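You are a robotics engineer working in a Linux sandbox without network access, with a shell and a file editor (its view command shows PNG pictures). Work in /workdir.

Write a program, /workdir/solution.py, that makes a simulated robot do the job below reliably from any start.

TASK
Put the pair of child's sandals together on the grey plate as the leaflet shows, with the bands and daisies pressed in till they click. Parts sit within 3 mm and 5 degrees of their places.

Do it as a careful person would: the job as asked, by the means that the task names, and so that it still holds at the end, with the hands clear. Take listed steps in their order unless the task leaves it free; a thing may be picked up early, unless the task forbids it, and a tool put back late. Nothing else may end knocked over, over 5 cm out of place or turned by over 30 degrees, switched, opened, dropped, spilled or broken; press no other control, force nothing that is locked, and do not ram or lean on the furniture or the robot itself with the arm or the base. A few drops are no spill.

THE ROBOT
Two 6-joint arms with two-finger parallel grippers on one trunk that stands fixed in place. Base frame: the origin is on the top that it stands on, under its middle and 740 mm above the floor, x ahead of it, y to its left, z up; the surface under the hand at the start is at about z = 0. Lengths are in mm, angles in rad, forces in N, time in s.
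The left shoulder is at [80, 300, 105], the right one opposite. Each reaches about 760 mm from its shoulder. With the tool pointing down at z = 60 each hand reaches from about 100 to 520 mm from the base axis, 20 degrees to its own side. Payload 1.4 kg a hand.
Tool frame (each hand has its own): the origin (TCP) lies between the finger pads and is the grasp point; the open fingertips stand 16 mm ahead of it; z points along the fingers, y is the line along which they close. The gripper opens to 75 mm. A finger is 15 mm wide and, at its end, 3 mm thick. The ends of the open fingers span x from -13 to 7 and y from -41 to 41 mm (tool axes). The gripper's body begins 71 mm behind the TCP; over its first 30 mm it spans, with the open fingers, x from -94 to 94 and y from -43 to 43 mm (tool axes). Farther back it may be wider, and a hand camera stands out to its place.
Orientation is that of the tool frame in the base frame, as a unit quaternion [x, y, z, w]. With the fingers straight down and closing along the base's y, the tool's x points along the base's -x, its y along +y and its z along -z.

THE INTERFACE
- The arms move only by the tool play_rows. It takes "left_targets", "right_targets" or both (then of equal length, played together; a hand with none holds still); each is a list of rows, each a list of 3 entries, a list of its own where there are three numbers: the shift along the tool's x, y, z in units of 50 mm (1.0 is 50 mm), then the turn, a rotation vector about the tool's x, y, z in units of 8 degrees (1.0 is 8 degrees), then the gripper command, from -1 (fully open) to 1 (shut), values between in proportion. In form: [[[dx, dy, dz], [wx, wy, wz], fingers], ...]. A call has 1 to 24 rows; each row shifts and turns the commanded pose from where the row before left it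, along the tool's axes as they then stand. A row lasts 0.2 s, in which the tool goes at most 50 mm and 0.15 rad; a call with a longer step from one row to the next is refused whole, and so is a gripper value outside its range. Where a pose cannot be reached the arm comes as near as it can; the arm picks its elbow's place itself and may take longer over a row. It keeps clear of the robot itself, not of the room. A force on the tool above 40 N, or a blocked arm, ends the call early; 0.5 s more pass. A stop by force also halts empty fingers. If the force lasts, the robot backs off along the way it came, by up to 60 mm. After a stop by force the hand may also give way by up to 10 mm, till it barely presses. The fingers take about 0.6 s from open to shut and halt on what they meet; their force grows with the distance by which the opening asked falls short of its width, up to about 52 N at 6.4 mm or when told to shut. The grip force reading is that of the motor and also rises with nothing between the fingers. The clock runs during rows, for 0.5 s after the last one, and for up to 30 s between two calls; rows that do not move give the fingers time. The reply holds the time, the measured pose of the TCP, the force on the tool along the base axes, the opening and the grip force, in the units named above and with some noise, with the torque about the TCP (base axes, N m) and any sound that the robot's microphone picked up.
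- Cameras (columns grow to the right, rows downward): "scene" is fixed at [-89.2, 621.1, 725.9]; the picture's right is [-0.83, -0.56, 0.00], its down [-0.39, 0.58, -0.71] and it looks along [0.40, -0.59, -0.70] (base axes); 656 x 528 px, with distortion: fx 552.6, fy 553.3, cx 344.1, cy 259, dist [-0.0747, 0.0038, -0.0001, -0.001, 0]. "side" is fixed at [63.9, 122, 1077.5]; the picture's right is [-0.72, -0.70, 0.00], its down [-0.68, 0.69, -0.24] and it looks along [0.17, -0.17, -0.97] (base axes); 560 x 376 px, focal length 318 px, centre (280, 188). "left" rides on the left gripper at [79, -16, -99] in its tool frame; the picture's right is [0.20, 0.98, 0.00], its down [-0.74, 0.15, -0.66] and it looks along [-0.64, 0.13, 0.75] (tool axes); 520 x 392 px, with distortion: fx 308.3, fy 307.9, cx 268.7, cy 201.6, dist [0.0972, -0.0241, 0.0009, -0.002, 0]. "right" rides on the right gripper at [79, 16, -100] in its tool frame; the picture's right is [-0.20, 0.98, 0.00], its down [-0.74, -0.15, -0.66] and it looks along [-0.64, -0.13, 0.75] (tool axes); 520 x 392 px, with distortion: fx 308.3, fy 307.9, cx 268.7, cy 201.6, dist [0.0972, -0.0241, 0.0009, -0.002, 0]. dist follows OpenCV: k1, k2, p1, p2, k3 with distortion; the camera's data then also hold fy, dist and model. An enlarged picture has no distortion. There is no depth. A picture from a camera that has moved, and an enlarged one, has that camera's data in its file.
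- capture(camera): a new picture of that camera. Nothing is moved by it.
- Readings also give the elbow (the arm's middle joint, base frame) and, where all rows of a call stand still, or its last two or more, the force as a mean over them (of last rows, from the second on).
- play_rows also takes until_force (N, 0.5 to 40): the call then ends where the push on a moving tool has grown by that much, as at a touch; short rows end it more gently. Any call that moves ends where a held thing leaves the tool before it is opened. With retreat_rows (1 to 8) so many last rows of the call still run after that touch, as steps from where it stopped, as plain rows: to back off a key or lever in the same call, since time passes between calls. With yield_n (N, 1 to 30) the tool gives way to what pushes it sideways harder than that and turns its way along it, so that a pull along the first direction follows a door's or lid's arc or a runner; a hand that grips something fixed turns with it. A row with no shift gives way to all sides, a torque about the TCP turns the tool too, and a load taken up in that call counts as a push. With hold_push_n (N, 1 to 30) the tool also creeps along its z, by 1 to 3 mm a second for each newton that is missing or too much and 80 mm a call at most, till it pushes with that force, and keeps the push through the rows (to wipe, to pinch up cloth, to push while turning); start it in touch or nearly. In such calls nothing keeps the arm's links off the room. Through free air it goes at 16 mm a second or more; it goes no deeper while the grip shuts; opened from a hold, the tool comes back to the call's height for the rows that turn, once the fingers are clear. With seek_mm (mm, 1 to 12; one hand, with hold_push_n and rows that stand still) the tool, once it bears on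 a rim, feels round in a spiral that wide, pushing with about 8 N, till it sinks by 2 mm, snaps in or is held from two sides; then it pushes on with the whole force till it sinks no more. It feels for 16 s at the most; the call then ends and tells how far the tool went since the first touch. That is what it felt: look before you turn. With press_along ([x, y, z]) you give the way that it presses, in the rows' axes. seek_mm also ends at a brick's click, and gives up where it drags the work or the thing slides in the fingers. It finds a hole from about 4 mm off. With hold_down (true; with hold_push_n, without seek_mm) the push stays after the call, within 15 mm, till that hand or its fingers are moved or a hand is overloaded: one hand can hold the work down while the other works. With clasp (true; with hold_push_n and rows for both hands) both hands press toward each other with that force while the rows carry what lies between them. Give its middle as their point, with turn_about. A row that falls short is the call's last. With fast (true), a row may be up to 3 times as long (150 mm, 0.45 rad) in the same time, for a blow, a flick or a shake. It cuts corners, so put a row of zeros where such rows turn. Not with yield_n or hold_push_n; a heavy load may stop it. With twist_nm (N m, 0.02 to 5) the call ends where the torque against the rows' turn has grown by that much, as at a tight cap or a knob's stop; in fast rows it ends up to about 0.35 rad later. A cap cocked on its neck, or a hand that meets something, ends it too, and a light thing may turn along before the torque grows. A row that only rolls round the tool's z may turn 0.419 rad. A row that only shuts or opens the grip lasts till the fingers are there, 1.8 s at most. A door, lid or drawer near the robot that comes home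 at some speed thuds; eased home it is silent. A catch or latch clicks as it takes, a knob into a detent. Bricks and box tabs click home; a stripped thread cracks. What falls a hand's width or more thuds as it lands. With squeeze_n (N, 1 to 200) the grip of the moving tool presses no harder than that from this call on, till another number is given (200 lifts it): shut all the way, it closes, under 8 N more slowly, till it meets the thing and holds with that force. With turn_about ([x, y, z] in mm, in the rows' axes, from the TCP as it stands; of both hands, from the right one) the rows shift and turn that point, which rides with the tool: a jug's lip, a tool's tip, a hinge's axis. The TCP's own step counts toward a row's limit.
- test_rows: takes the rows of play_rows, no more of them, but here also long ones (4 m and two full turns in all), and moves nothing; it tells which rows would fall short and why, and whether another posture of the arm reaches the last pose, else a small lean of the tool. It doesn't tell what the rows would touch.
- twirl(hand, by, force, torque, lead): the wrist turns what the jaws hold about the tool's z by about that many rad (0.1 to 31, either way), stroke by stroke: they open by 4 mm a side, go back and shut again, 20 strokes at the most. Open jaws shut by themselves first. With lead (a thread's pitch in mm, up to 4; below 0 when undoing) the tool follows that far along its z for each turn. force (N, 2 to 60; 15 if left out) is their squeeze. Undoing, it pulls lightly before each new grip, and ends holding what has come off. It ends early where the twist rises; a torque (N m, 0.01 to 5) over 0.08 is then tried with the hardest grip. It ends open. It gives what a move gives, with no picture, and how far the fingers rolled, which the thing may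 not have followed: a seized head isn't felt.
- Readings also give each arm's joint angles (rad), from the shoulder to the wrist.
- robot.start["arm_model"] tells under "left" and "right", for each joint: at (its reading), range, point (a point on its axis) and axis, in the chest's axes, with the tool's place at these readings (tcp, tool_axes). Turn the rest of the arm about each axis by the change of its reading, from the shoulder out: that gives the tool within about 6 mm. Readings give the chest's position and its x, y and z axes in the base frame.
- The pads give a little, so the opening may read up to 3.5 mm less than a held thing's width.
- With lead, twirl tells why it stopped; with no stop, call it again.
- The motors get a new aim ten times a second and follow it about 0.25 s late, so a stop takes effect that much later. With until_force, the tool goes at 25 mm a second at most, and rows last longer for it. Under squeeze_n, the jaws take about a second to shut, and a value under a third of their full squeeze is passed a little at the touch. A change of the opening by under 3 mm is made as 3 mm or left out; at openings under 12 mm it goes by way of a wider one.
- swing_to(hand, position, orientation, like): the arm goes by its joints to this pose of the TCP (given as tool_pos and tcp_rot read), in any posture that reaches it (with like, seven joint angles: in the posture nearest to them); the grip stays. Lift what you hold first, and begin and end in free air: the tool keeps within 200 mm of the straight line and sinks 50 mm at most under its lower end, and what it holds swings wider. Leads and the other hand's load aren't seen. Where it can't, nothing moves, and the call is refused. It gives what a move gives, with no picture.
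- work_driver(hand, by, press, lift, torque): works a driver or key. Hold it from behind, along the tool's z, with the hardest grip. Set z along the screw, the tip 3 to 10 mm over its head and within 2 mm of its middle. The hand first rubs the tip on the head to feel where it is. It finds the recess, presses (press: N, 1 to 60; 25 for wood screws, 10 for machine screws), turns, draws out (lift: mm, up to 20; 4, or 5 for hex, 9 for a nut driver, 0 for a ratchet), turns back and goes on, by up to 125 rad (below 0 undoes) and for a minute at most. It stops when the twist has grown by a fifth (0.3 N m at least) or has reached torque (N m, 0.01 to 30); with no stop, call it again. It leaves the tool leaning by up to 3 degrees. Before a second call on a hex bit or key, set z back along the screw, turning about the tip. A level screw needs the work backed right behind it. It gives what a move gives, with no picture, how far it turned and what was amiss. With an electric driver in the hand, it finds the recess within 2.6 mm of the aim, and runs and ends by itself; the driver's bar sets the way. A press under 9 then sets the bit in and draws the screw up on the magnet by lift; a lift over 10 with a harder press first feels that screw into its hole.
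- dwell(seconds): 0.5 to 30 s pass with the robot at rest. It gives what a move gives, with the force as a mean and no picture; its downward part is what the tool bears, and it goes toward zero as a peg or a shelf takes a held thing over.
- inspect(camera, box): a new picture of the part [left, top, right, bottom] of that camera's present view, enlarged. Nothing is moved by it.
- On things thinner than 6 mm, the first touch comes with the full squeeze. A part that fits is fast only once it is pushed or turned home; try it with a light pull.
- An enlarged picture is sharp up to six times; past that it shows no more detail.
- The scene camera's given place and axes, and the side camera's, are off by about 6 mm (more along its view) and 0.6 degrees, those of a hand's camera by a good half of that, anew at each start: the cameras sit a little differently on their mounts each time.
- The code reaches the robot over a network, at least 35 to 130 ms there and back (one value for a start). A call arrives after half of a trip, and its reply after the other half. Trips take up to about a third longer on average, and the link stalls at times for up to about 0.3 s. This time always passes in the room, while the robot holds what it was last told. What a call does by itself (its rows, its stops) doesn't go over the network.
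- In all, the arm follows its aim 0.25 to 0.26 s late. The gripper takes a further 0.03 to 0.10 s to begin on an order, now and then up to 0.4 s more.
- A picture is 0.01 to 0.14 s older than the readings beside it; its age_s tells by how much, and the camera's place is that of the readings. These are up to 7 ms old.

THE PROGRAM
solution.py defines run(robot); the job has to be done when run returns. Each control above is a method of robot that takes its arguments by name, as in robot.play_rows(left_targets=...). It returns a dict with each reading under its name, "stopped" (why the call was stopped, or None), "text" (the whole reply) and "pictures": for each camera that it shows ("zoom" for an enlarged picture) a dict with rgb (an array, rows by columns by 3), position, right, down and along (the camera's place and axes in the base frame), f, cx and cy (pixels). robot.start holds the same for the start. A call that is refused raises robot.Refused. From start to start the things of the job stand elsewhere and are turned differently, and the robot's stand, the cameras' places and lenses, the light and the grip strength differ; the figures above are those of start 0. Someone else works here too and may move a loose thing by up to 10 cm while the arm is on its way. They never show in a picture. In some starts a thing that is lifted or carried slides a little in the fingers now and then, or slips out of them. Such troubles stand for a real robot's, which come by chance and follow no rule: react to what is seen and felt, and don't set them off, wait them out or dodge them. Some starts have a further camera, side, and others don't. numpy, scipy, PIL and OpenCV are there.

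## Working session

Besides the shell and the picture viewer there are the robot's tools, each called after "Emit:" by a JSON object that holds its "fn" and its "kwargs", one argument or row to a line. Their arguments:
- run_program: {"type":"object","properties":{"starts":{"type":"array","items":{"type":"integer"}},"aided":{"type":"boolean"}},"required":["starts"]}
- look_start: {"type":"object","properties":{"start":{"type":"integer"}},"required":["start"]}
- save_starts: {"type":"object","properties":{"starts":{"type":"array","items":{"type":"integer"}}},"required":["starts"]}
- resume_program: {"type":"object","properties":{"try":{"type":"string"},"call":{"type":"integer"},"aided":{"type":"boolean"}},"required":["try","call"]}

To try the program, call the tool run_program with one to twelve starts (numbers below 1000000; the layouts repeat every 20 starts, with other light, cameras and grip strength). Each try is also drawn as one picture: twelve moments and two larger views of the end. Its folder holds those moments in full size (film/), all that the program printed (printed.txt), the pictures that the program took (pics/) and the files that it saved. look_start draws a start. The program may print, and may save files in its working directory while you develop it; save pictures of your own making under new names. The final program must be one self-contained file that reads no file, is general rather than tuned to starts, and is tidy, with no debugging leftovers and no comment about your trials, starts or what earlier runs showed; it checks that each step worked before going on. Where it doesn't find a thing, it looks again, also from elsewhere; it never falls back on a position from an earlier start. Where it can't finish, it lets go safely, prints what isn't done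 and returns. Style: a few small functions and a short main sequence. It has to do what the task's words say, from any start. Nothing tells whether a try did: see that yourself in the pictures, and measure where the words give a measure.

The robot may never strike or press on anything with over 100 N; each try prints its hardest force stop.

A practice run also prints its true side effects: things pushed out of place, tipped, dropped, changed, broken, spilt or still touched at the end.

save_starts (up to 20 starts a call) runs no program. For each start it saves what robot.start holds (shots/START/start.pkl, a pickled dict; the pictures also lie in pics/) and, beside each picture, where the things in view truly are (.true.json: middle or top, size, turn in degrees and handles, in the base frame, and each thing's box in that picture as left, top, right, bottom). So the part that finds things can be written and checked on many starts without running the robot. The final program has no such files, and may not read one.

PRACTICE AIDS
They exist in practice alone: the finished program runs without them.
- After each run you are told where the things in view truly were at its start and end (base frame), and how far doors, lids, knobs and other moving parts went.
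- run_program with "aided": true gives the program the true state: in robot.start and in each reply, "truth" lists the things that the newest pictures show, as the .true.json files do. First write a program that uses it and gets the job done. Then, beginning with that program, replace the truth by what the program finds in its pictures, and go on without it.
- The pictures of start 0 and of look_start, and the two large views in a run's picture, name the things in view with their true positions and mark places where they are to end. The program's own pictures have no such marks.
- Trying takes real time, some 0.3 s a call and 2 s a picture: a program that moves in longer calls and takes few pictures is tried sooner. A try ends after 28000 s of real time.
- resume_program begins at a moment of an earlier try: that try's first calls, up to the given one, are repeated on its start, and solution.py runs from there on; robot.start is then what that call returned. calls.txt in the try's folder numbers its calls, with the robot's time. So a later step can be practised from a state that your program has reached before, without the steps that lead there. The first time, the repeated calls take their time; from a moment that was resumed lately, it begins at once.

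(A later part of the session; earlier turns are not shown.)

```bash
cd /workdir; cat src/a_kin.py src/e_robot.py src/h_room.py
```

```text
"""Puts the pair of child's sandals together on the plate, in the order of the leaflet."""
import contextlib
import functools
import itertools

import cv2
import numpy as np
from scipy.ndimage import gaussian_filter1d
from scipy.sparse.csgraph import dijkstra
from scipy.spatial import ConvexHull, cKDTree
from scipy.spatial.transform import Rotation

# ---------------------------------------------------------------- poses (4 x 4 matrices, mm and rad)

SIDE = {'left': 1, 'right': -1}
DEGREE = np.pi / 180


def frame(rotation=np.eye(3), position=(0, 0, 0)):
    rotation, position = np.asarray(rotation), np.asarray(position)
    T = np.zeros(np.broadcast_shapes(rotation.shape[:-2], position.shape[:-1]) + (4, 4))
    T[..., :3, :3], T[..., :3, 3], T[..., 3, 3] = rotation, position, 1
    return T


def shift(x=0., y=0., z=0.):
    return frame(position=np.stack(np.broadcast_arrays(x, y, z), -1))


def turn(axis, angle):
    i, j = {'x': (1, 2), 'y': (2, 0), 'z': (0, 1)}[axis]
    T = np.zeros(np.shape(angle) + (4, 4)) + np.eye(4)
    T[..., i, i] = T[..., j, j] = np.cos(angle)
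    T[..., j, i] = np.sin(angle)
    T[..., i, j] = -T[..., j, i]
    return T


def inv(T):
    R = np.swapaxes(T[..., :3, :3], -1, -2)
    return frame(R, -(R @ T[..., :3, 3:])[..., 0])


def nudge(v):
    return frame(Rotation.from_rotvec(np.array(v[3:], float)).as_matrix(), v[:3])


def six(T):
    """The shift and the rotation vector of a pose."""
    return np.r_[T[:3, 3], Rotation.from_matrix(T[:3, :3]).as_rotvec()]


def apply(T, points):
    points = np.asarray(points, float)
    return points @ np.swapaxes(T[..., :3, :3], -1, -2) + (T[..., None, :3, 3] if T.ndim > 2 else T[:3, 3])


def length(v):
    return np.linalg.norm(v, axis=-1)


def unit(v):
    return v / (length(v)[..., None] + 1e-12)


def twists(T):
    """How shifts and turns along a frame's own axes move things in the base frame."""
    R = T[:3, :3]
    return np.block([[R, np.cross(T[:3, 3], R.T).T], [np.zeros((3, 3)), R]])


# ---------------------------------------------------------------- the arms' kinematics

LIMITS = np.array([[-2.583, 3.019], [-1.535, 2.059], [0.40, 3.054], [-1.535, 1.535], [0.035, 3.106], [-2.059, 2.059]])
UPPER_ARM, FOREARM, WRIST = 264.05, (245., 60.), 74.
FLANGE = shift(166.3, 0, -44) @ turn('y', np.pi / 2)
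LIMB, LIMBS = 42, ((1, [(0, 0, 140), (0, 0, 200), (0, 0, 264)]), (2, [(x, 0, 60) for x in (50, 100, 150, 200, 245)]),
                   (3, [(40, 0, 30), (74, 0, 10), (74, 0, 55)]))
MASSES = ((1, (0, 0, 132), 1.), (2, (122, 0, 50), .8), (3, (50, 0, 0), .4), (4, (0, 0, 0), .35), (5, (70, 0, -10), .6))


def links(side, q):
    """The frames of the six joints and of the tool."""
    s, q = SIDE[side], np.moveaxis(q, -1, 0)
    steps = [shift(60, 300 * s, 105) @ turn('z', -s * q[0]), shift(20) @ turn('y', q[1]),
             shift(z=UPPER_ARM) @ turn('y', q[2] - np.pi / 2), shift(FOREARM[0], 0, FOREARM[1]) @ turn('y', q[3]),
             shift(WRIST) @ turn('z', s * (q[4] - np.pi / 2)), turn('x', -s * q[5]), FLANGE]
    return list(itertools.accumulate(steps, np.matmul))


def inverse(side, T):
    """The joint angles for tool poses; not a number where a pose is too far away."""
    s, F = SIDE[side], T @ inv(FLANGE)
    x, y, z = np.moveaxis(F[..., :3, 3] - (60, 300 * s, 105), -1, 0)
    azimuth = np.arctan2(y, x)
    R = turn('z', -azimuth) @ F
    pitch, yaw = np.arctan2(-R[..., 2, 0], R[..., 0, 0]), np.arcsin(np.clip(R[..., 1, 0], -1, 1))
    pitch = np.where(pitch < -np.pi / 2, pitch + 2 * np.pi, pitch)
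    roll = np.arctan2(-R[..., 1, 2], R[..., 1, 1])
    out, up, fore = np.hypot(x, y) - 20 - WRIST * np.cos(pitch), z + WRIST * np.sin(pitch), np.hypot(*FOREARM)
    c = (out ** 2 + up ** 2 - UPPER_ARM ** 2 - fore ** 2) / (2 * UPPER_ARM * fore)
    bend = np.arccos(np.where(abs(c) <= 1, c, np.nan))
    shoulder = np.arctan2(out, up) - np.arctan2(fore * np.sin(bend), UPPER_ARM + fore * c)
    elbow = bend + np.arctan2(FOREARM[1], FOREARM[0])
    return np.stack([-s * azimuth, shoulder, elbow, pitch - shoulder - elbow + np.pi / 2,
                     s * yaw + np.pi / 2, -s * roll], -1)


def slack(q):
    """How far the nearest joint is from its end."""
    return np.nan_to_num(np.minimum(q - LIMITS[:, 0], LIMITS[:, 1] - q).min(-1), nan=-1.)


def joint_twists(side, q):
    s = SIDE[side]
    axes = zip(links(side, q), (2, 1, 1, 1, 2, 0), (-s, 1, 1, 1, s, -s))
    return np.array([sign * np.r_[np.cross(T[:3, 3], T[:3, i]), T[:3, i]] for T, i, sign in axes]).T


def weight_torques(side, q):
    frames, J = links(side, q), joint_twists(side, q)
    torques = np.zeros(6)
    for k, centre, mass in MASSES:
        rise = J[2] + np.cross(J[3:].T, apply(frames[k], centre))[:, 2]
        torques[:k + 1] -= 0.00981 * mass * rise[:k + 1]
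    return torques



# ---------------------------------------------------------------- moving and looking

DEAD_BAND = np.array([.5, 3, 1.2, 6.2, 7, 7]) / 1000
OUT_OF_REACH = 'a place is out of reach'


class Trouble(Exception):
    """A step that did not work."""


def other(side):
    return 'left' if side == 'right' else 'right'


def angles_read(reply, side):
    return np.array(reply[side + '_joint angles'])[[0, 1, 3, 4, 5, 6]]


def between(A, B, n):
    """Poses on the straight way from A to B, without A."""
    way, shares = six(inv(A) @ B), np.arange(1, n + 1) / n
    return np.array([A @ nudge(way * share) for share in shares])


def rows_needed(poses, step):
    moves = np.array([six(T) for T in inv(poses[:-1]) @ poses[1:]])
    return int(len(moves) * max(length(moves[:, :3]).max() / step, length(moves[:, 3:]).max() / .14)) + 1


def lag_after(lag, commands):
    """How far each joint's command lies ahead of its reading, held back by friction, after it followed these commands."""
    commands = np.nan_to_num(commands)
    for step in np.diff(commands, axis=0):
        lag = np.clip(lag + step, -DEAD_BAND, DEAD_BAND)
    return lag + .33 * np.clip(commands[-1] - lag, -.015, .015)


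class Rig:
    """The robot and its latest readings. It is given true poses and joint angles, not those that its motors read."""

    def __init__(self, robot):
        self.robot, self.postures = robot, {}
        self.lenses = {side: robot.start['pictures'][side] for side in SIDE}
        self.arms = {side: Arm(side, inv(links(side, angles_read(robot.start, side))[-1]) @ camera_pose(lens))
                     for side, lens in self.lenses.items()}
        self.fingers, self.balance = dict.fromkeys(SIDE, -1.), dict.fromkeys(SIDE, 1.)
        self.lag, self.clicks = dict.fromkeys(SIDE, np.zeros(6)), 0
        self.read(robot.start)

    def read(self, reply):
        self.reply, self.postures = reply, dict(self.postures)
        self.clicks += any(sound in str(reply.get('heard')) for sound in ('snap', 'click'))
        for side, arm in self.arms.items():
            q, opening, before = angles_read(reply, side), reply[side + '_grip_width'], self.postures.get(side)
            if not before or abs(q - before.q).max() > .0015 or abs(opening - before.opening) > .5:
                self.postures[side] = Posture(arm, q, opening, before)

    def tool(self, side):
        return self.postures[side].tool()

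    def opening(self, side):
        return self.reply[side + '_grip_width']

    def reading_for(self, side, angles):
        return angles - self.arms[side].bend(angles) - self.postures[side].play.value

    def commanded(self, side):
        return angles_read(self.reply, side) + self.lag[side]

    def play(self, side, poses, **options):
        """Plays rows from the commanded pose through the poses, and tells why the robot stopped, if it did."""
        poses = np.array([links(side, self.commanded(side))[-1], *poses])
        moves = [six(T) for T in inv(poses[:-1]) @ poses[1:]]
        rows = [[list(move[:3] / 50), list(move[3:] / DEGREE / 8), self.fingers[side]] for move in moves]
        for first in range(0, len(rows), 24):
            self.read(self.robot.play_rows(**{side + '_targets': rows[first:first + 24]}, **options))
            if self.reply['stopped']:
                self.lag[side] = np.zeros(6)
                return self.reply['stopped']
        self.stay(side)
        self.lag[side] = lag_after(self.lag[side], inverse(side, poses) - angles_read(self.reply, side))
        return None

    def swing(self, side, path):
        """Moves by the joints through a list of joint angles."""
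        corners, way = [self.commanded(side)] + [self.reading_for(side, angles) for angles in path], []
        for a, b in zip(corners, corners[1:]):
            way += list(np.linspace(a, b, rows_needed(links(side, np.linspace(a, b, 9))[-1], 45) + 1)[1:])
        return self.play(side, links(side, np.array(way))[-1])

    def go(self, side, T, step=15, **options):
        """Moves a tool straight to a pose as far as it reaches, by so many mm a row at most, and tells why it fell short."""
        way = self.arms[side].angles(between(self.tool(side), T, 10))
        reached = np.flatnonzero(self.arms[side].slack(way) > 0)
        if not len(reached):
            return OUT_OF_REACH
        now, aim = angles_read(self.reply, side), self.reading_for(side, way[reached[-1]])
        lead = np.where(abs(aim - now) > .0015, DEAD_BAND * np.sign(aim - now), self.lag[side])
        ends = links(side, np.array([self.commanded(side), aim + lead]))[-1]
        return self.play(side, between(*ends, rows_needed(ends, step)), **options) or (OUT_OF_REACH if reached[-1] < 9 else None)

    def stay(self, side, **options):
        self.read(self.robot.play_rows(**{side + '_targets': [[[0, 0, 0], [0, 0, 0], self.fingers[side]]]}, **options))

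    def set_fingers(self, side, opening, **options):
        self.fingers[side] = float(np.clip(1 - opening / 37.5, -1, 1))
        self.stay(side, **options)
        if not opening:
            self.stay(side)

    def look(self, side, points=None):
        """A picture of a hand's camera, enlarged around the points if some are given."""
        if points is None:
            reply = self.robot.capture(camera=side)
        else:
            lens = self.lenses[side]
            size = np.array(lens['rgb'].shape[1::-1])
            local = apply(inv(self.tool(side) @ self.arms[side].mount.T), points)
            uv = np.clip(local[:, :2] / local[:, 2:].clip(10) * lens['f'] + (lens['cx'], lens['cy']), 0, size)
            half = size / 2 * np.clip(((np.ptp(uv, axis=0) + 24) / size).max(), .25, 1)
            middle = np.clip((uv.min(0) + uv.max(0)) / 2, half, size - half)
            reply = self.robot.inspect(camera=side, box=[int(round(v)) for v in (*(middle - half), *(middle + half))])
        return View(next(iter(reply['pictures'].values())), side, self.postures, self.balance[side])


# ---------------------------------------------------------------- keeping clear

FINE, COARSE = 1, 5
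SWEEP = (560, 560, 480, 330, 260, 170)


@functools.cache
def gripper_skin(side, opening):
    """Points on a gripper: close together on the fingertips, wide apart on the rest."""
    def skin(pieces, spacing):
        faces = [piece[corners] for piece in pieces for corners in ConvexHull(piece).simplices]
        return thin_out(np.vstack([fill(face, spacing) for face in faces]), spacing)

    pieces = gripper_pieces(side, opening)
    tips, rest = skin([pieces[0], pieces[3]], 2.5), skin(pieces[1:3] + pieces[4:], 8)
    return np.vstack([tips, rest[rest[:, 2] > -14]]), rest[rest[:, 2] <= -14]


def gripper_balls(side, T, opening):
    return list(zip([apply(T, points) for points in gripper_skin(side, int(opening + .9))], (FINE, COARSE)))


def arm_balls(arm, angles, opening, load=None):
    """An arm and what it holds as groups of balls: their centres and their radius."""
    tool = arm.base() @ links(arm.side, angles)[-1]
    carried = [(apply(tool @ load.pose.T, some(load.shape.cloud, 400)), COARSE)] if load else []
    return gripper_balls(arm.side, tool, opening) + [(arm.limbs(angles), LIMB)] + carried


def folded(side, angles):
    """Whether the hand's camera comes too near its own forearm."""
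    frames = links(side, angles)
    return length(apply(frames[2], LIMBS[1][1]) - apply(frames[-1], [(88, -16 * SIDE[side], -110)])).min(-1) < 75


class Balls:
    """Groups of balls that stand still."""

    def __init__(self, groups):
        self.trees = [(cKDTree(centres), radius) for centres, radius in groups]

    def hits(self, points, radius):
        hit = np.zeros(points.shape[:-1], bool)
        for tree, own in self.trees:
            reach = radius + own + 2
            near = ((points > tree.mins - reach) & (points < tree.maxes + reach)).all(-1)
            hit[near] |= tree.query(points[near], distance_upper_bound=reach)[0] < reach
        return hit


class Relief:
    """How high things stand over the table, for each square mm."""
    CORNER, SIZE = np.array([-250, -850]), np.array([1100, 1700])

    def __init__(self, bodies):
        clouds = [apply(body.where(), body.shape.cloud) for body in bodies if not body.holder]
        wall = along(np.array([165, -900, 700]), np.array([165, 900, 700]), 1)
        clouds += [apply(body.pose.T, wall) for body in bodies if body.kind == 'leaflet']
        clouds += [at_height(circle(55, 200) + (x, y), top) for x, y, top in ((0, 0, 900), (60, 300, 140), (60, -300, 140))]
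        points, heights = np.vstack(clouds), np.zeros(self.SIZE, np.float32)
        np.maximum.at(heights, self.cells(points), points[:, 2])
        self.widened = {0: cv2.morphologyEx(heights, cv2.MORPH_CLOSE, np.ones((6, 6), np.uint8)[1:, 1:])}

    def cells(self, points):
        return tuple(np.clip(points[..., k] - self.CORNER[k], 0, self.SIZE[k] - 1).astype(int) for k in (0, 1))

    def under(self, points, radius):
        if radius not in self.widened:
            self.widened[radius] = cv2.dilate(self.widened[0], np.ones((2 * radius + 1,) * 2, np.uint8))
        return self.widened[radius][self.cells(points)]

    def hits(self, points, radius):
        return points[..., 2] < self.under(points, radius) + radius - FINE


def clear_of(obstacles, groups, extra=0):
    """For each of many postures, whether its balls touch none of the obstacles."""
    clear = np.ones(len(groups[0][0]), bool)
    for obstacle, (centres, radius) in itertools.product(obstacles, groups):
        clear[clear] = ~obstacle.hits(centres[clear], radius + extra).any(-1)
    return clear


def free_way(arm, start, end, obstacles, opening, load):
    """Joint angles that lead from start to end, with the more room to spare the farther they are from both; or None."""
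    def free(steps):
        away = np.minimum(length((steps - start) * SWEEP), length((steps - end) * SWEEP))
        clear = (away < 50) | ~folded(arm.side, steps) & (arm.slack(steps) > .03)
        for beyond, extra in ((110, 9), (60, 4), (15, 0)):
            i = np.flatnonzero(clear & (away > beyond))
            clear[i], away[i] = clear_of(obstacles, arm_balls(arm, steps[i], opening, load), extra), 0
        return clear

    random, ends = np.random.default_rng(0), np.array([start, end])
    raised = np.vstack([ends + by * np.array([0, -1, .5, 0, 0, 0]) for by in (.1, .2, .45)])
    stops = np.vstack([raised, inverse(arm.side, links(arm.side, ends)[-1] @ shift(z=-30)), REST,
                       np.tile(raised, (4, 1)) + random.normal(0, .15, (24, 6)), raised.mean(0) + random.normal(0, .4, (40, 6))])
    stops = stops[arm.slack(stops) > .03]
    stops, checked = np.vstack([ends, stops[free(stops)]]), set()
    costs = length((stops[:, None] - stops) * SWEEP) + 60
    for _ in range(250):
        way, towards = [0], dijkstra(costs, indices=1, return_predecessors=True)[1]
        while way[-1] > 1 or len(way) == 1:
            way.append(towards[way[-1]])
        if way[-1] < 0:
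            return None
        for a, b in zip(way, way[1:]):
            steps = np.linspace(stops[a], stops[b], int(costs[a, b] / 12))
            if (a, b) not in checked and not (free(steps[::4]).all() and free(steps).all()):
                costs[a, b] = costs[b, a] = np.inf
                break
            checked.add((a, b))
        else:
            return list(stops[way[1:]])
    return None


def vantage(arm, now, points, obstacles, screens, distances, other_eyes=()):
    """Free joint angles, the best first, from which a hand's camera sees the points past the screens, unlike other eyes."""
    random, n, middle = np.random.default_rng(0), 4000, points.mean(0)
    distance, tilt = random.uniform(*distances, n), np.arccos(random.uniform(.3, 1, n))
    cameras = (shift(*middle) @ turn('z', random.uniform(0, 2 * np.pi, n)) @ turn('y', np.pi - tilt)
               @ turn('z', random.uniform(0, 2 * np.pi, n)) @ shift(z=-distance) @ turn('x', random.uniform(-.35, 0, n)))
    angles = arm.angles(cameras @ inv(arm.mount.T))
    keep = np.flatnonzero((arm.slack(angles) > .08) & ~folded(arm.side, angles))[:600]
    cameras, angles, eyes = cameras[keep], angles[keep], cameras[keep, :3, 3]
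    u, v, depth = np.moveaxis(apply(inv(cameras), points), -1, 0)
    seen = (abs(u) < .75 * depth) & (v > -.58 * depth) & (v < .25 * depth) & ((v < -.12 * depth) | (abs(u) < .2 * depth))
    lines = points[:, None] + unit(eyes[:, None] - points)[:, :, None] * np.arange(12, 170, 6.)[:, None]
    for screen in screens:
        seen &= ~screen.hits(lines, 0).any(-1)
    limbs = arm.limbs(angles)[:, None] - eyes[:, None, None]
    rays = unit(points - eyes[:, None])[:, :, None]
    seen &= ((length(np.cross(limbs, rays)) > LIMB) | ((limbs * rays).sum(-1) < 0)).all(-1)
    grazing = 2.5 * ramp(unit(eyes - middle)[:, 2], .65, .3)
    alike = sum(ramp(unit(eyes - middle) @ unit(eye - middle), .4, 1) for eye in other_eyes)
    cost = 3 * (1 - seen.mean(1)) + 1.5 * alike + grazing + length(eyes - middle) / 300 + .05 * length(angles - now)
    for room, i in itertools.product((22, 13), np.argsort(cost)):
        if seen[i].mean() > .3 and clear_of(obstacles, arm_balls(arm, angles[i:i + 1], 75), room)[0]:
            yield angles[i]
```

```bash
cd /workdir; cat src/b_shapes.py src/f_scene.py src/g_survey.py
```

```text
# ---------------------------------------------------------------- the shapes of the things (left sandal; x to the toe)

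OUTLINE = np.array([
    (104.9, 6.8), (100.4, 15.3), (96, 19.9), (87.8, 26.2), (78.6, 31.4), (70.7, 34.9), (61.4, 37.3), (50.4, 39),
    (35.6, 40.4), (27, 39.9), (14.1, 38.2), (4.1, 36.4), (-7.7, 33.3), (-15.8, 32.3), (-25.7, 32), (-43.7, 30.2),
    (-51.7, 29.5), (-65.6, 29.5), (-76.6, 29.9), (-82.5, 28.8), (-93.5, 25.2), (-98.8, 21.1), (-101.8, 17.8),
    (-104.8, 10.9), (-104.9, -7.9), (-102, -15.6), (-96.2, -21.6), (-89, -25.2), (-77.7, -27.9), (-67.6, -27.8),
    (-58.6, -27.4), (-27.7, -24.1), (-16.7, -23.7), (-8.8, -24.9), (9, -31.5), (23, -36.4), (33.9, -39.4),
    (42.1, -40.1), (54.2, -40.1), (62.2, -39.8), (70.3, -38.5), (77.4, -36.4), (88.4, -31.4), (95.2, -26.9),
    (101.2, -20.9), (104.9, -13.6)])
HOLES = np.array([(-71.1, 1.35), (52.55, -.8), (-6.1, 27.4), (-6.2, -19.1), (33.8, 33.9), (33.55, -32.8),
                  (68.6, 27.6), (76.3, -31.7)])
PINS = np.array([(-103, 23.6), (-103, -21.8), (93.5, 28.2), (97, -30.8)])
THICKNESS = {'tread': 6.1, 'cork': 14., 'footbed': 5.}
PLATE_TOP, SOLE_OFFSET, RAIL_TOP = 8., 49.1, 16.
ARCHES = {'instep': (2, 28.58, 19.4, 26.4), 'middle': (4, 34.04, 8.8, 22.), 'toe': (6, 29.85, 5.6, 16.1)}
COLOURS = {'instep': 'teal', 'middle': 'yellow', 'toe': 'pink', 'daisy': 'pale'}
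BAND_WIDTH, BAND_WALL, PEG_LENGTH, SOCKET_TOP = 16., 3.15, 12., 29.5
PETAL, DAISY_THICKNESS, DAISY_PEG = (7.2, 5.2), 6., 6.
FINGER = np.array([(16, 5, -4.5, 1.3, 1.3), (14.5, 6.6, -6.5, 2.1, 2.1), (-4.5, 7.6, -25, 4.95, 7.7),
                   (-30, 8.6, -53, 11.5, 17), (-46, 9.3, -98, 16, 24), (-66, 10, -99, 20, 25)])


def circle(radius, n=16):
    angles = np.arange(n) * 2 * np.pi / n
    return radius * np.c_[np.cos(angles), np.sin(angles)]


def rectangle(x0, x1, y0, y1):
    return np.array([(x1, y1), (x0, y1), (x0, y0), (x1, y0)], float)


def at_height(outline, z):
    return np.c_[outline, np.full(len(outline), z)]


def prism(outline, bottom, top):
    return np.array([at_height(outline, bottom), at_height(outline, top)])


def spindle(centre, profile):
    return np.array([at_height(circle(radius, 12) + centre, z) for radius, z in profile])


def along(start, end, spacing):
    n = int(np.ceil(length(end - start) / spacing))
    return start + (np.arange(n)[:, None] + .5) / n * (end - start)


def fill(polygon, spacing):
    """Points that cover a flat polygon and its border."""
    border = np.vstack([polygon] + [along(a, b, spacing) for a, b in zip(polygon, np.roll(polygon, -1, 0))])
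    first = unit(polygon[1] - polygon[0])
    axes = np.array([first, unit(np.cross(first, np.cross(polygon, np.roll(polygon, -1, 0)).sum(0)))])
    flat = ((polygon - polygon[0]) @ axes.T).astype(np.float32)
    grid = itertools.product(*[np.arange(a + spacing / 2, b, spacing) for a, b in zip(flat.min(0), flat.max(0))])
    inner = [p for p in grid if cv2.pointPolygonTest(flat, p, False) > 0]
    return np.vstack([border, polygon[0] + np.reshape(inner, (-1, 2)) @ axes])


def thin_out(points, spacing):
    return points[np.unique(np.round(points / spacing), axis=0, return_index=True)[1]]


def painted_rim(outline, z, spacing):
    """Edge points of a figure on a level face: place, direction, outward, two faces' normals, way to a twin edge."""
    points, up = at_height(outline, z), np.array([0, 0, 1.])
    sense = np.sign(cv2.contourArea(outline.astype(np.float32), oriented=True))
    return np.array([(p, unit(b - a), sense * np.cross(unit(b - a), up), up, up * 0, up * 0)
                     for a, b in zip(points, np.roll(points, -1, 0)) for p in along(a, b, spacing)])


def slab_rim(outline, thickness, spacing):
    """The upper and the lower edge of a slab, which can be mistaken for each other."""
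    upper, lower = painted_rim(outline, thickness, spacing), painted_rim(outline, 0, spacing)
    upper[:, 5, 2], lower[:, 5, 2], lower[:, 3] = -thickness, thickness, lower[:, 2]
    return np.vstack([upper, lower])


class Shape:
    """A solid made of stacks of rings, with the rims and holes that a camera can find on it and the marks that have to fit."""

    def __init__(self, pieces, spacing, rims=(), holes=(), marks=()):
        self.faces, self.spacing, self.rims, self.holes = [], spacing, list(rims), np.reshape(holes, (-1, 4))
        self.marks = np.array(marks)
        for rings in pieces:
            faces = [rings[0][::-1], rings[-1]]
            faces += [np.array([a[i - 1], a[i], b[i], b[i - 1]]) for a, b in zip(rings, rings[1:]) for i in range(len(a))]
            volume = sum(face[0] @ np.cross(face, np.roll(face, -1, 0)).sum(0) for face in faces)
            self.faces += [face if volume > 0 else face[::-1] for face in faces]
        self.normals = unit(np.array([np.cross(face, np.roll(face, -1, 0)).sum(0) for face in self.faces]))
        self.corners = np.vstack(self.faces)
        self.ends = np.cumsum([len(face) for face in self.faces])
        self.cloud = thin_out(np.vstack([fill(face, spacing) for face in self.faces]), spacing * .7)
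        self.centre, self.crown = self.cloud.mean(0), np.array([0, 0, self.corners[:, 2].max()])
        self.radius = length(self.corners - self.centre).max()

    def edges(self):
        seen, points = {}, []
        for face, normal in zip(self.faces, self.normals):
            for a, b in zip(face, np.roll(face, -1, 0)):
                other = seen.get((tuple(b), tuple(a)))
                seen[tuple(a), tuple(b)] = normal
                if other is not None and other @ normal < .9999:
                    points += [(p, unit(b - a), unit(normal + other), normal, other, p * 0)
                               for p in along(a, b, self.spacing)]
        return np.array(points)


def sole_shape(kind, side):
    outline, holes, top = OUTLINE * (1, SIDE[side]), HOLES * (1, SIDE[side]), THICKNESS[kind]
    slab = prism(outline, 0, top)
    if kind == 'tread':
        posts = [spindle(hole, [(4, top), (4, 22), (2, 25)]) for hole in holes[:2]]
        return Shape([slab] + posts, 4, [('white', slab_rim(outline, top, 4))], marks=at_height(PINS * (1, SIDE[side]), 0))
    radii = [4.15] * 2 + [2. if kind == 'cork' else 2.7] * 6
    rims = [('bright', slab_rim(outline, top, 4))] if kind == 'footbed' else []
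    return Shape([slab], 4, rims, np.c_[at_height(holes, top), radii], at_height(holes[:2], 0))


def peg_places(kind, side):
    """The two pegs of a band in the frame of the sole."""
    first = ARCHES[kind][0]
    return HOLES[first:first + 2] * (1, SIDE[side])


def arch(kind, side, n=25):
    """The middle line of a band's arch and the outward normals along it."""
    _, across, middle, rise = ARCHES[kind]
    span = np.diff(peg_places(kind, side), axis=0)[0]
    angles = np.linspace(-1, 1, n) * np.arccos((2 - middle) / rise)
    y, z = across * np.sin(angles), middle + rise * np.cos(angles)
    normals = unit(np.c_[0 * y, np.sin(angles) / across, np.cos(angles) / rise])
    return np.c_[y * span[0] / span[1], y, z], normals


def band_shape(kind, side):
    line, normals = arch(kind, side)
    section = rectangle(-1, 1, -1, 1) * (BAND_WIDTH / 2, BAND_WALL / 2)
    pegs = peg_places(kind, side) - peg_places(kind, side).mean(0)
    pieces = [np.array([[p + (u, 0, 0) + v * normal for u, v in section] for p, normal in zip(line, normals)])]
    pieces += [prism(rectangle(-8, 8, -3.7, 3.7) + peg, 0, 2.5) for peg in pegs]
    if kind == 'toe':
        pieces.append(prism(rectangle(-5.9, 5.9, -5.9, 5.9), line[:, 2].max(), SOCKET_TOP))
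    leather = Shape(pieces, 2)
    pieces += [spindle(peg, [(.6, -PEG_LENGTH), (2, 3.5 - PEG_LENGTH), (2, 0)]) for peg in pegs]
    shape = Shape(pieces, 2, [(COLOURS[kind], leather.edges())], [(0, 0, SOCKET_TOP, 2)] * (kind == 'toe'), at_height(pegs, -PEG_LENGTH))
    shape.coloured = leather
    return shape


def daisy_shape():
    angles = np.linspace(-1.28, 1.28, 8)[:-1]
    petal = np.c_[PETAL[0] + PETAL[1] * np.cos(angles), PETAL[1] * np.sin(angles)]
    outline = np.vstack([petal @ turn('z', (k + .5) * np.pi / 3)[:2, :2].T for k in range(6)])
    flower = prism(outline, 0, DAISY_THICKNESS)
    eye = spindle((0, 0), [(4.5, DAISY_THICKNESS), (4, DAISY_THICKNESS + 1.5)])
    petals, rim = Shape([flower], 2), Shape([eye], 1.5).edges()
    rims = [('white', slab_rim(outline, DAISY_THICKNESS, 2)), ('pale', petals.edges()), ('eye', rim)]
    shape = Shape([flower, eye, spindle((0, 0), [(.8, -DAISY_PEG), (2, -3.5), (2, 0)])], 2, rims, marks=[(0, 0, -DAISY_PEG)])
    shape.coloured = petals
    return shape


def plate_shape():
    slab = prism(rectangle(-117.2, 117.2, -99.1, 99.1), -PLATE_TOP, 0)
    prints = np.vstack([painted_rim((OUTLINE + (0, SOLE_OFFSET)) * (1, s), 0, 4) for s in (1, -1)])
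    pins = [spindle((pin + (0, SOLE_OFFSET)) * (1, s), [(3.7, 0), (3.5, 4), (1, 8)]) for pin in PINS for s in (1, -1)]
    shape = Shape([slab] + pins, 4, [('dark', prints), ('grey', Shape([slab], 6).edges())])
    return shape


def board_shape(side):
    """A parts board with its rails and holders, in the frame of the cork platform that lies on it."""
    blocks = [(-108, 192, -154, 156, 8), (120, 133, -56, -43, 21)]
    blocks += [(169, 188, y0, y1, 22) for y0, y1 in ((80, 138), (-30, 41), (-144, -66))]
    blocks += [(x, x + 9, y - half, y + half, RAIL_TOP) for y in (-100, 0, 100) for x, half in ((-74, 16), (41, 25))]
    return Shape([prism(rectangle(*block[:4]) * (1, SIDE[side]), -RAIL_TOP, block[4] - RAIL_TOP) for block in blocks], 4)


def leaflet_shape():
    sheet = apply(turn('y', -60 * DEGREE), prism(rectangle(0, 297, -210, 210), -2, 0))
    shape = Shape([sheet], 4)
    shape.rims = [('pale', shape.edges()[::3])]
    return shape


def finger_rings(sign, opening=0.):
    """A finger as sections across the tool's z."""
    return np.array([at_height(np.array([(front, thin), (back, thick), (back, 0), (front, 0)]) * (1, sign), z)
                     for z, front, back, thin, thick in FINGER]) + (0, sign * opening * .507, 0)


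def finger_shape(sign):
    shape = Shape([finger_rings(sign)[:3]], 1)
    edges = shape.edges()
    shape.rims = [('dark', edges[edges[:, 0, 2] > -3])]
    return shape


def gripper_pieces(side, opening):
    """The corners of the convex pieces of a gripper: the fingers, their guide, the motor and the camera."""
    def box(*ranges):
        return np.array(list(itertools.product(*ranges)), float)

    y = -16 * SIDE[side]
    fingers = [np.vstack(finger_rings(sign, opening)[part]) for sign in (1, -1) for part in ([0, 1, 2], [2, 3], [3, 4, 5])]
    return fingers + [box((-100, 11), (-43, 43), (-63, -92)), box((-100, -8), (-37, 37), (-92, -185)),
                      box((-10, 90), (y - 14, y + 14), (-112, -145)), box((68, 108), (y - 18, y + 18), (-90, -130))]


def make_shapes():
    shapes = {'plate': plate_shape(), 'leaflet': leaflet_shape(), 1: finger_shape(1), -1: finger_shape(-1)}
    for side in SIDE:
        shapes.update({(kind, side): sole_shape(kind, side) for kind in THICKNESS})
        shapes.update({(kind, side): band_shape(kind, side) for kind in ARCHES})
        shapes.update({('daisy', side): daisy_shape(), ('board', side): board_shape(side)})
    return shapes


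# ---------------------------------------------------------------- what is where

SOLES, BANDS = tuple(THICKNESS), tuple(ARCHES)
ORDER = (*SOLES, *BANDS, 'daisy')
UNSEEN = -1000


class Scene:
    """The bodies whose poses are known."""

    def __init__(self, shapes, bodies):
        self.shapes, self.bodies = shapes, {(body.kind, body.side): body for body in bodies}

    def add(self, kind, side, T):
        self.bodies[kind, side] = Body(kind, side, self.shapes[(kind, side) if side else kind], T)
        return self.bodies[kind, side]

    def others(self, *bodies):
        return [body for body in self.bodies.values() if body not in bodies]

    def covers(self, view, body):
        """The bodies that may hide this one: flat ones that lie higher, and small ones that are nearer."""
        def rank(one):
            centre = apply(one.where(view.postures), one.shape.centre)
            return 2000 - length(centre - view.camera()[:3, 3]) if one.kind in COLOURS else centre[2]

        return [one for one in self.others(body) if one.kind not in ('board', 'leaflet') and rank(one) > rank(body) + 1]

    def watch(self, views, bodies):
        return [(view, body, view.clear(self.covers(view, body))) for view in views for body in bodies if view.sees(body)]

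    def guesses(self, body, views, near):
        """Poses in which the pictures may show a body, in groups from the nearest place to the farthest."""
        def by_distance(places):
            return sorted(places, key=lambda place: length((place[:2, 3] if place.ndim > 1 else place[:2]) - near[:2]))

        solid = [one for one in self.others(body) if one.kind in SOLES + ('leaflet',)]
        if body.kind in COLOURS:
            alike = [one for one in self.others(body) if one.kind == body.kind]
            colour, areas = COLOURS[body.kind], (100, 800 if body.kind == 'daisy' else 3000)
            for place in by_distance(list(colour_places(views, colour, areas, alike + [self.bodies['leaflet', None]]))[:8]):
                patches = patches_around(views, body, place, alike)
                yield likely_poses(patches, body.shape.coloured.cloud, place) if patches else []
        elif body.kind == 'tread':
            matches = match_outline(views, 'white', body.shape.rims[0][1], 18, np.arange(0, 360, 4), solid, 4.)
            yield [T @ shift(z=-THICKNESS['tread']) for _, T in matches[:4]]
        elif body.kind == 'plate':
            yield [T for colour, rim in body.shape.rims
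                   for _, T in match_outline(views, colour, rim, PLATE_TOP, np.arange(-40, 41, 2), solid)[:2]]
        else:
            found = [sighting.body for view in views for sighting in holed_soles(view, self.shapes)]
            yield [one.pose.T for one in found if (one.kind, one.side) == (body.kind, body.side)][:3]

    def best_fit(self, body, views, guesses):
        """Fits a body from each guess in turn; returns the best fit's share and number of agreeing edges, and its pose."""
        known, fits = body.pose, []
        for T in guesses:
            body.pose = Pose(T, LEVEL if body.kind == 'plate' else spread(10, 15))
            reaches = (5, 3, 2, 1.2) if body.kind in COLOURS else (12, 9, 6, 4, 2.5, 1.5)
            fits.append((*support(track(self.watch(views, [body]), [body.pose], reaches), body), body.pose.T))
        body.pose = known
        if DEBUG: print('      ', body.kind, body.side, [(np.round(f[:2], 2).tolist(), f[2][:3,3].round().tolist()) for f in fits])  #D
        return max(fits, key=lambda fit: fit[0] * fit[1], default=(0, 0, known.T))

    def find(self, body, views):
        """Searches the pictures for a body, first near where it was, and sets its pose; tells whether it was found."""
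        for guesses in self.guesses(body, views, body.pose.T[:3, 3]):
            share, count, T = self.best_fit(body, views, guesses)
            if share > .5 and count > 40:
                body.pose.set(T, FREE)
                return True
        return False


# ---------------------------------------------------------------- the first look round

REST = np.array([0, -.2, 1.9, 1.3, 1.57, 0])
ROUND = np.array([(-.8, -.42, 2.04, 1.34, 1.01, 1.71), (-.63, .34, 1.2, 1.4, 1.02, 1.88), (-.14, -.57, 2.05, 1.37, .88, 1.8),
                  (.27, -.14, 1.67, 1.24, .94, 1.86), (.11, .1, 1.19, 1.41, 1.03, .69), (.6, .6, .95, 1.45, 1.5, 1.8),
                  (.75, .1, 1.6, 1.4, 1.57, .4), (1.25, .1, 1.48, 1.38, 2.27, -1.63), (.97, -.18, 1.85, 1.37, 2.47, -1.76),
                  (-.07, .15, 1.29, 1.16, 2.19, -1.44), (.2, -.26, 1.98, 1.37, 2.25, -1.65), REST])


def look_round(rig, aside=0.):
    """Pictures from high over the work, with colours balanced on the grey fingers."""
    views = []
    for side in SIDE:
        rig.fingers[side] = 1.
        rig.swing(side, [REST])
    for side in SIDE:
        own = []
        for q in ROUND:
            rig.swing(side, [q + (aside, 0, 0, 0, 0, 0)])
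            own.append(rig.look(side))
        grey = np.array([np.median(view.rgb[250:330, 240:300], (0, 1)) for view in own])
        rig.balance[side] = np.median(grey[:, 1:2] / grey, 0).astype(np.float32)
        for view in own:
            view.rgb *= rig.balance[side]
        views += own
    return views


def look_at_fingers(rig, shapes):
    """Enlarged pictures of each hand's fingertips at several openings."""
    watched = []
    for side, opening in itertools.product(SIDE, (15, 45, 75)):
        rig.set_fingers(side, opening)
        tips = [Body('finger', side, shapes[sign], shift(y=sign * .507 * rig.opening(side))) for sign in (1, -1)]
        view = rig.look(side, np.vstack([apply(rig.tool(side) @ tip.pose.T, tip.shape.rims[0][1][:, 0]) for tip in tips]))
        for tip in tips:
            tip.holder = side
            watched.append((view, tip, 1 - grow(view.blind, 3)))
    return watched


def calibrate(rig, shapes, views, fingers):
    """Fits the arms, the cork platforms, the footbeds and the plate to the pictures; returns the bodies that they show."""
    sightings, soles = [sighting for view in views for sighting in holed_soles(view, shapes)], {}
    for sighting in sightings:
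        T, key = sighting.body.pose.T, (sighting.body.kind, sighting.body.side)
        level = shift(*T[:2, 3], RAIL_TOP) @ turn('z', np.arctan2(T[1, 0], T[0, 0]))
        sighting.body = soles.setdefault(key, Body(*key, shapes[key], level, LEVEL))
    unknowns = [unknown for arm in rig.arms.values() for unknown in arm.unknowns()] + plays(views)
    for lenience in (70, 24, 7, 2.5):
        solve(sightings, unknowns + [body.pose for body in soles.values()], lenience)
    matches = [match_outline([view for view in views if view.side == side], 'dark', shapes['plate'].rims[0][1],
                             PLATE_TOP, np.arange(-16, 17, 2))[0] for side in SIDE]
    bodies = [*soles.values(), Body('plate', None, shapes['plate'], max(matches, key=lambda match: match[0])[1], LEVEL)]
    watched = [(view, body, clear) for view in views for clear in [view.clear()] for body in bodies if view.sees(body)]
    sightings = track(watched + fingers, unknowns + [body.pose for body in bodies], (16, 11, 8, 5, 3, 2, 1.2, .8))
    dbg('calibrated', [(body.kind, np.round(support(sightings, body), 2).tolist()) for body in bodies])  #D
    return [body for body in bodies if support(sightings, body)[0] > .3]


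def leaflet_poses(views):
    """Poses that the leaflet may have, the best first, from its lower edge."""
    edge = painted_rim(rectangle(0, 1, -210, 210), 0, 5)
    matches = match_outline(views, 'pale', edge[edge[:, 2, 0] < -.5], 0, np.arange(-9, 10, 1.5))
    return [T @ shift(z=4.5) for _, T in matches if T[0, 3] > 430]


def find_fixtures(rig, shapes):
    """Looks round, if need be again from other places, till it knows the plate, the leaflet and both boards."""
    for aside in (0, .12, -.12):
        views = look_round(rig, aside)
        scene = Scene(shapes, calibrate(rig, shapes, views, look_at_fingers(rig, shapes)))
        for T in leaflet_poses(views)[:1]:
            scene.add('leaflet', None, T)
        for (kind, across), side in itertools.product((('footbed', -100), ('cork', 0)), SIDE):
            if (kind, side) in scene.bodies:
                scene.add('board', side, scene.bodies[kind, side].pose.T @ shift(y=SIDE[side] * across))
        if {('plate', None), ('leaflet', None), ('board', 'left'), ('board', 'right')} <= set(scene.bodies):
            return scene, views
    raise Trouble('the plate, the leaflet or a parts board is nowhere to be seen')


def survey(rig):
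    """Finds what lies on the table; a part that is not seen now is searched for when its turn comes."""
    scene, views = find_fixtures(rig, make_shapes())
    for kind, side in itertools.product(ORDER, SIDE):
        if (kind, side) not in scene.bodies:
            scene.find(scene.add(kind, side, scene.bodies['board', side].pose.T @ shift(170, 0, UNSEEN)), views)
    return scene
```

```bash
cd /workdir; cat dev/devrun.py dev/tail.py dev/v18.py dev/v7.py dev/lib.py
```

```text
import json,traceback
LOG=dict(n=0,pic=0,last=0,verbose=1)
def dbg(*a):
    print(f"[{LOG['n']}]",*a)
    if a[0]=='TROUBLE': LOG['troubles']=LOG.get('troubles',0)+1
def dbg_miss(p): dbg('   miss',mmdeg(inv(p.goal()@p.turned)@p.hands.pose_of(p.body)).round(1),round(p.miss()[0],1))
def dbg_way(side,way):
    if not way or len(way)>1: dbg('way',side,way and len(way))
def dbg_text(r):
    t=[l for l in r['text'].split('\n') if not any(l.startswith(k) for k in ('left','right','chest','clock'))]
    dbg('TEXT',t,{k:v for k,v in r.items() if not k.startswith(('left','right','chest','clock','text','pictures','truth','stopped'))})
def dbg_refine(views,bodies,before,S):
    LOG['pic']+=1
    dbg(' refine',LOG['pic'],' | '.join('%s %.2f/%d %s'%(b.kind,*support(S,b),np.round(werr(b.origin(views[0].postures),T),1).tolist() if i<2 else '') for i,(b,T) in enumerate(zip(bodies,before))))
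    dump('r%03d'%LOG['pic'],tile([cv2.resize(overlay(v,bodies,S,grip=True),(520,392),interpolation=cv2.INTER_AREA) for v in views],len(views)))
TRUTH={}
def dbg_record(hands,views,body,beneath,sure):
    store('s%03d.pkl'%(LOG['pic']+1),(hands.scene,views,body,list(beneath),sure,list(TRUTH.values())),None,hands.scene.shapes)
class Counted:
    def __init__(s,r): s.r=r;s.start=r.start;s.Refused=r.Refused
    def __getattr__(s,k):
        def f(**kw):
            LOG['n']+=1
            if k not in('capture','inspect'): LOG['last']=LOG['n']
            r=getattr(s.r,k)(**kw)
            if r.get('pictures'): TRUTH.update({t['name']+str(np.sign(t['centre'][1]) if 0 else i if ('band' in t['name'] or 'daisy' in t['name']) else ''):t for i,t in enumerate(r.get('truth') or [])})
            else: TRUTH.clear()
            if r.get('heard') or r.get('stopped'): LOG.setdefault('events',[]).append((LOG['n'],r.get('heard'),r.get('stopped')))
            if r.get('heard'): dbg('HEARD',r['heard'])
            return r
        return f
def checkpoint(hands,tag):
    store(f"cp{LOG['last']}.pkl",hands,hands.rig.robot,hands.scene.shapes);print('== checkpoint',LOG['last'],tag,'t=%.0f'%hands.rig.reply['clock'])
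def begin(robot):
    robot=Counted(robot);cfg=json.load(open('/workdir/dev/cfg.json'))
    if cfg.get('cp') and robot.start['clock']>1:
        hands=fetch('/workdir/runs/%s/cp%d.pkl'%tuple(cfg['cp']),robot);LOG['n']=LOG['last']=cfg['cp'][1];hands.rig.__dict__.setdefault('lag',dict.fromkeys(SIDE,np.zeros(6)));hands.rig.__dict__.setdefault('clicks',0);hands.rig.read(robot.start)
        shapes=hands.scene.shapes=make_shapes()
        for k,b in hands.scene.bodies.items(): b.shape=shapes[k if k[1] else k[0]];b.local=getattr(b,'local',np.eye(4))
    else:
        rig=Rig(robot);hands=Hands(rig,survey(rig))
    return hands,cfg
def dbg_error(e):
    if 'hands' in LOG and type(e) is not Enough: store('t%d.pkl'%LOG['n'],LOG['hands'],LOG['hands'].rig.robot,LOG['hands'].scene.shapes)
    if type(e) not in (Trouble,Enough): traceback.print_exc(file=sys.stdout,limit=-3);LOG['errors']=LOG.get('errors',0)+1
class Enough(Exception): pass
def dbg_part(p):
    LOG['hands']=p.hands;n=sum(b.pose is p.plate.pose for b in p.scene.others(p.plate))
    checkpoint(p.hands,(n,p.body.kind,p.body.side))
    if n>=LOG['cfg'].get('last',14): raise Enough('enough')
real_run,real_survey,real_order,real_Rig=run,survey,in_order,Rig
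def run(robot):
    global survey,in_order
    robot=Counted(robot);cfg=LOG['cfg']=json.load(open('/workdir/dev/cfg.json'))
    if cfg.get('cp') and robot.start['clock']>1:
        hands,_=begin(robot.r)
        try:
            for p in real_order(hands):
                if p.body.pose is not p.plate.pose: dbg_part(p);p.assemble()
        except Exception as e: dbg_error(e);print('STOPPED',e)
        withdraw(hands)
    else: real_run(robot)
    print('.'+' '*1700)
    print('clicks',LOG['hands'].rig.clicks,'troubles',LOG.get('troubles',0),'errors',LOG.get('errors',0),'heard',[(n,h) for n,h,_ in LOG.get('events',[]) if h and h!='snap'])


import pickle, time, os
np.set_printoptions(precision=2, suppress=True, linewidth=170)
DOWN=np.diag([-1.,1,-1,1])
def pose(x,y,z,yaw=0,pitch=0,roll=0):
    return shift(x,y,z)@turn('z',np.radians(yaw))@turn('y',-np.radians(pitch))@DOWN@turn('z',np.radians(roll))
def mmdeg(T): return six(T)*[1,1,1,57.3,57.3,57.3]
def werr(A,B): return np.r_[A[:3,3]-B[:3,3],np.degrees(Rotation.from_matrix(A[:3,:3]@B[:3,:3].T).as_rotvec())]
def overlay(view,bodies=(),sightings=(),scale=1,grip=False):
    im=cv2.resize(np.clip(view.rgb,0,255).astype(np.uint8),None,fx=scale,fy=scale,interpolation=cv2.INTER_CUBIC)
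    def dot(p,c,r=0): cv2.circle(im,tuple(int(round(v)) for v in (p+.5)*scale-.5),r,c,-1)
    masks=[(view.draw(b.shape,view.relative(b)),(255,0,0)) for b in bodies if view.sees(b)]+([(view.grippers(),(0,255,255))] if grip else [])
    for m,c in masks:
        for k in cv2.findContours(m,cv2.RETR_LIST,cv2.CHAIN_APPROX_NONE)[0]:
            for p in k[:,0]: dot(p,c)
    for s in sightings:
        if s.view is view:
            for p,m in zip(s.uv,s.misses()): dot(p,(0,0,255) if abs(m)<1 else (255,0,255),1)
    return im
def tile(ims,cols):
    ims=list(ims); ims+= [ims[0]*0]*(-len(ims)%cols); return np.vstack([np.hstack(ims[i:i+cols]) for i in range(0,len(ims),cols)])
def dump(name,im): cv2.imwrite(name+'.jpg',np.clip(im,0,255).astype(np.uint8)[...,::-1])
import io,types,sys
class _P(pickle.Pickler):
    def persistent_id(self,o):
        if isinstance(o,type) and o.__module__==Rig.__module__: return 'class:'+o.__name__
        if o is not None and o is getattr(self,'robot',0): return 'robot:'
        if type(o) is Shape:
            for k,v in getattr(self,'shapes',{}).items():
                if v is o: return 'shape:'+repr(k)
    def reducer_override(self,o):
        if type(o).__module__==Rig.__module__ and not isinstance(o,(type,types.FunctionType)) and hasattr(o,'__dict__') and not isinstance(o,Exception):
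            d=dict(o.__dict__)
            if isinstance(o,View): d['maps']={};d['rgb']=(o.rgb*.85+.5).clip(0,255).astype(np.uint8)
            return object.__new__,(type(o),),d
        return NotImplemented
class _U(pickle.Unpickler):
    def persistent_load(self,i): return globals()[i[6:]] if i.startswith('class:') else all_shapes()[eval(i[6:])] if i.startswith('shape:') else self.robot
all_shapes=functools.cache(make_shapes)
def store(name,obj,robot=object(),shapes={}):
    with open(name,'wb') as f: p=_P(f);p.robot=robot;p.shapes=shapes;p.dump(obj)
def fetch(name,robot=None):
    with open(name,'rb') as f: u=_U(f);u.robot=robot;o=u.load()
    import gc
    for v in gc.get_objects():
        if type(v) is View: v.rgb=v.rgb.astype(np.float32)/np.float32(.85 if v.rgb.dtype==np.uint8 else 1)
    return o
DEBUG=False
from lib import *
import lib,collections
for n in (852,861,870):
    hands=fetch(f'/workdir/runs/036_start10/t{n}.pkl');sc=hands.scene;rig=hands.rig
    b=sc.bodies['toe','left'];R=Relief(sc.others(b));part=Part(hands,'toe','left');T=b.pose.T
    c=apply(T,b.shape.corners);print(mmdeg(T),c.min(0),c.max(0),T[:3,:3].T.round(2).tolist())
P=Planner(rig,b,part.goal(),R);G=P.grasps;arm=rig.arms['left']
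c=P.pick_costs('left',T);print('finite',np.isfinite(c).sum(),len(c))
for i in np.flatnonzero(np.isfinite(c))[:10]: print(' ok',i,G.places[i],G.widths[i],c[i],P.handover('left',G.poses[i],i) is not None)
poses=T@G.poses;ways=[arm.angles(X) for X in (poses,T@G.before,shift(z=30)@poses)]
spare=np.min([arm.slack(a) for a in ways],0);tilt=np.degrees(np.arccos(-poses[:,2,2]))
for i in np.flatnonzero((spare>.0)&(tilt<85)):
    o=[]
    for w in ways[:2]:
      for k,(ce,r) in enumerate(arm_balls(arm,w[i:i+1],G.openings[i])):
        h=R.hits(ce,r)[0]
        if h.any(): o.append((k,int(h.sum()),ce[0][h].mean(0).round().tolist()))
    if sum(x[1] for x in o)<25: print(i,G.places[i].round(),G.widths[i],round(tilt[i]),spare[i].round(2),folded('left',ways[0][i]),o)
from v3 import *
PL={'tread':0,'cork':7,'footbed':21}
def scene_of(st):
    rig,views,bodies=cal(st);B=fetch(f'/tmp/sc{st}.pkl');sc=Scene(shapes,B.values())
    for k,b in sc.bodies.items(): b.shape=shapes[k if k[1] else k[0]];b.grasp=None
    for s in SIDE: sc.add('board',s,sc.bodies['cork',s].pose.T)
    return rig,sc,views
def goal_of(sc,kind,side):
    T=sc.bodies['plate',None].pose.T@shift(y=SIDE[side]*SOLE_OFFSET)
    if kind in PL: return T@shift(z=PL[kind])
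    T=T@shift(*peg_places('toe' if kind=='daisy' else kind,side).mean(0),26)
    return T@shift(z=SOCKET_TOP) if kind=='daisy' else T
if __name__=='__main__':
  for st in [int(a) for a in sys.argv[1:]] or NEW+OLD:
    rig,sc,views=scene_of(st);out=[];t0=time.time()
    for kind in SOLES+BANDS+('daisy',):
        for side in SIDE:
            b=sc.bodies[kind,side];goal=goal_of(sc,kind,side)
            P=Planner(rig,b,goal,Relief(sc.others(b)))
            try:
                h,i=P.pick();G=P.grasps.poses[i];tilt=lambda T:round(np.degrees(np.arccos(-T[2,2])))
                o=f'{kind[:2]}{h[0].upper()}{"P" if P.grasps.widths[i]<5 else ""}{tilt(b.pose.T@G)}'
                for _ in range(3):
                    k=P.nearest_goal(h,G,i)
                    if k is not None: o+=f'>{tilt(P.goals[k]@G)}';break
                    if kind in SOLES:
                        T=P.resting_place(h,G,i,np.eye(4));b.pose.T=T;o+=' down%s '%mmdeg(T)[[0,1,2,5]].round().astype(int).tolist();h,i=P.pick();G=P.grasps.poses[i];o+=h[0].upper()
                    else:
                        i,M=P.handover(h,G,i);G=P.grasps.poses[i];h=other(h);o+='*'
            except Trouble as e: o=kind+' '+str(e).upper()
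            out.append(o);b.pose.T=goal
    print(st,round(time.time()-t0),' '.join(out),flush=True)
import glob,pickle,sys,time
for _f in sorted(glob.glob('/workdir/src/[a-y]_*.py'))+['/workdir/dev/tail.py']: exec(compile(open(_f).read(),_f,'exec'))
def save(name,im): cv2.imwrite('/workdir/pics/'+name+'.png',np.clip(im,0,255).astype(np.uint8)[...,::-1] if im.ndim==3 else im)
def load_old(run):
    L=pickle.load(open(f'/workdir/runs/{run}/log.pkl','rb'))
    st=L[-1]['start']
    arms={h:Arm(h,inv(links(h,np.array(st['arm_model'][h]['at'])[[0,1,3,4,5,6]])[-1])@camera_pose(st['pictures'][h])) for h in SIDE}
    views=[];last=None
    for l in L:
        if l['tag']=='start': continue
        c=l['cam']
        if last is None or last['r']['clock']!=l['r']['clock'] or last['cam']!=c:
            P={h:Posture(arms[h],angles_read(l['r'],h),l['r'][h+'_grip_width']) for h in SIDE}
        v=View(l['pic'],c,P);v.tag=l['tag'];v.truth=l.get('truth');views.append(v);last=l
    return arms,views,st
def rectify(view,F,xr,yr,res):
    x,y=np.meshgrid(np.arange(*xr,res),np.arange(yr[1],yr[0],-res))
    uv=view.project(apply(F,np.stack([x,y,0*x],-1))).astype(np.float32)
    return cv2.remap(view.rgb,uv[...,0],uv[...,1],cv2.INTER_CUBIC),sample(view.clear(margin=4),uv)
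def grid(im,xr,yr,res,step=10):
    im=np.clip(im,0,255).astype(np.uint8)
    for x in range(int(np.ceil(xr[0]/step))*step,int(xr[1]),step):
        u=int(round((x-xr[0])/res)); im[:,u]=im[:,u]*.6+np.array([255,60,60])*.4; cv2.putText(im,str(x),(u+1,10),0,.35,(255,255,0),1)
    for y in range(int(np.ceil((yr[0]+.01)/step))*step,int(yr[1]),step):
        v=int(round((yr[1]-y)/res)); im[v]=im[v]*.6+np.array([255,60,60])*.4; cv2.putText(im,str(y),(1,v-1),0,.35,(255,255,0),1)
    return im
```

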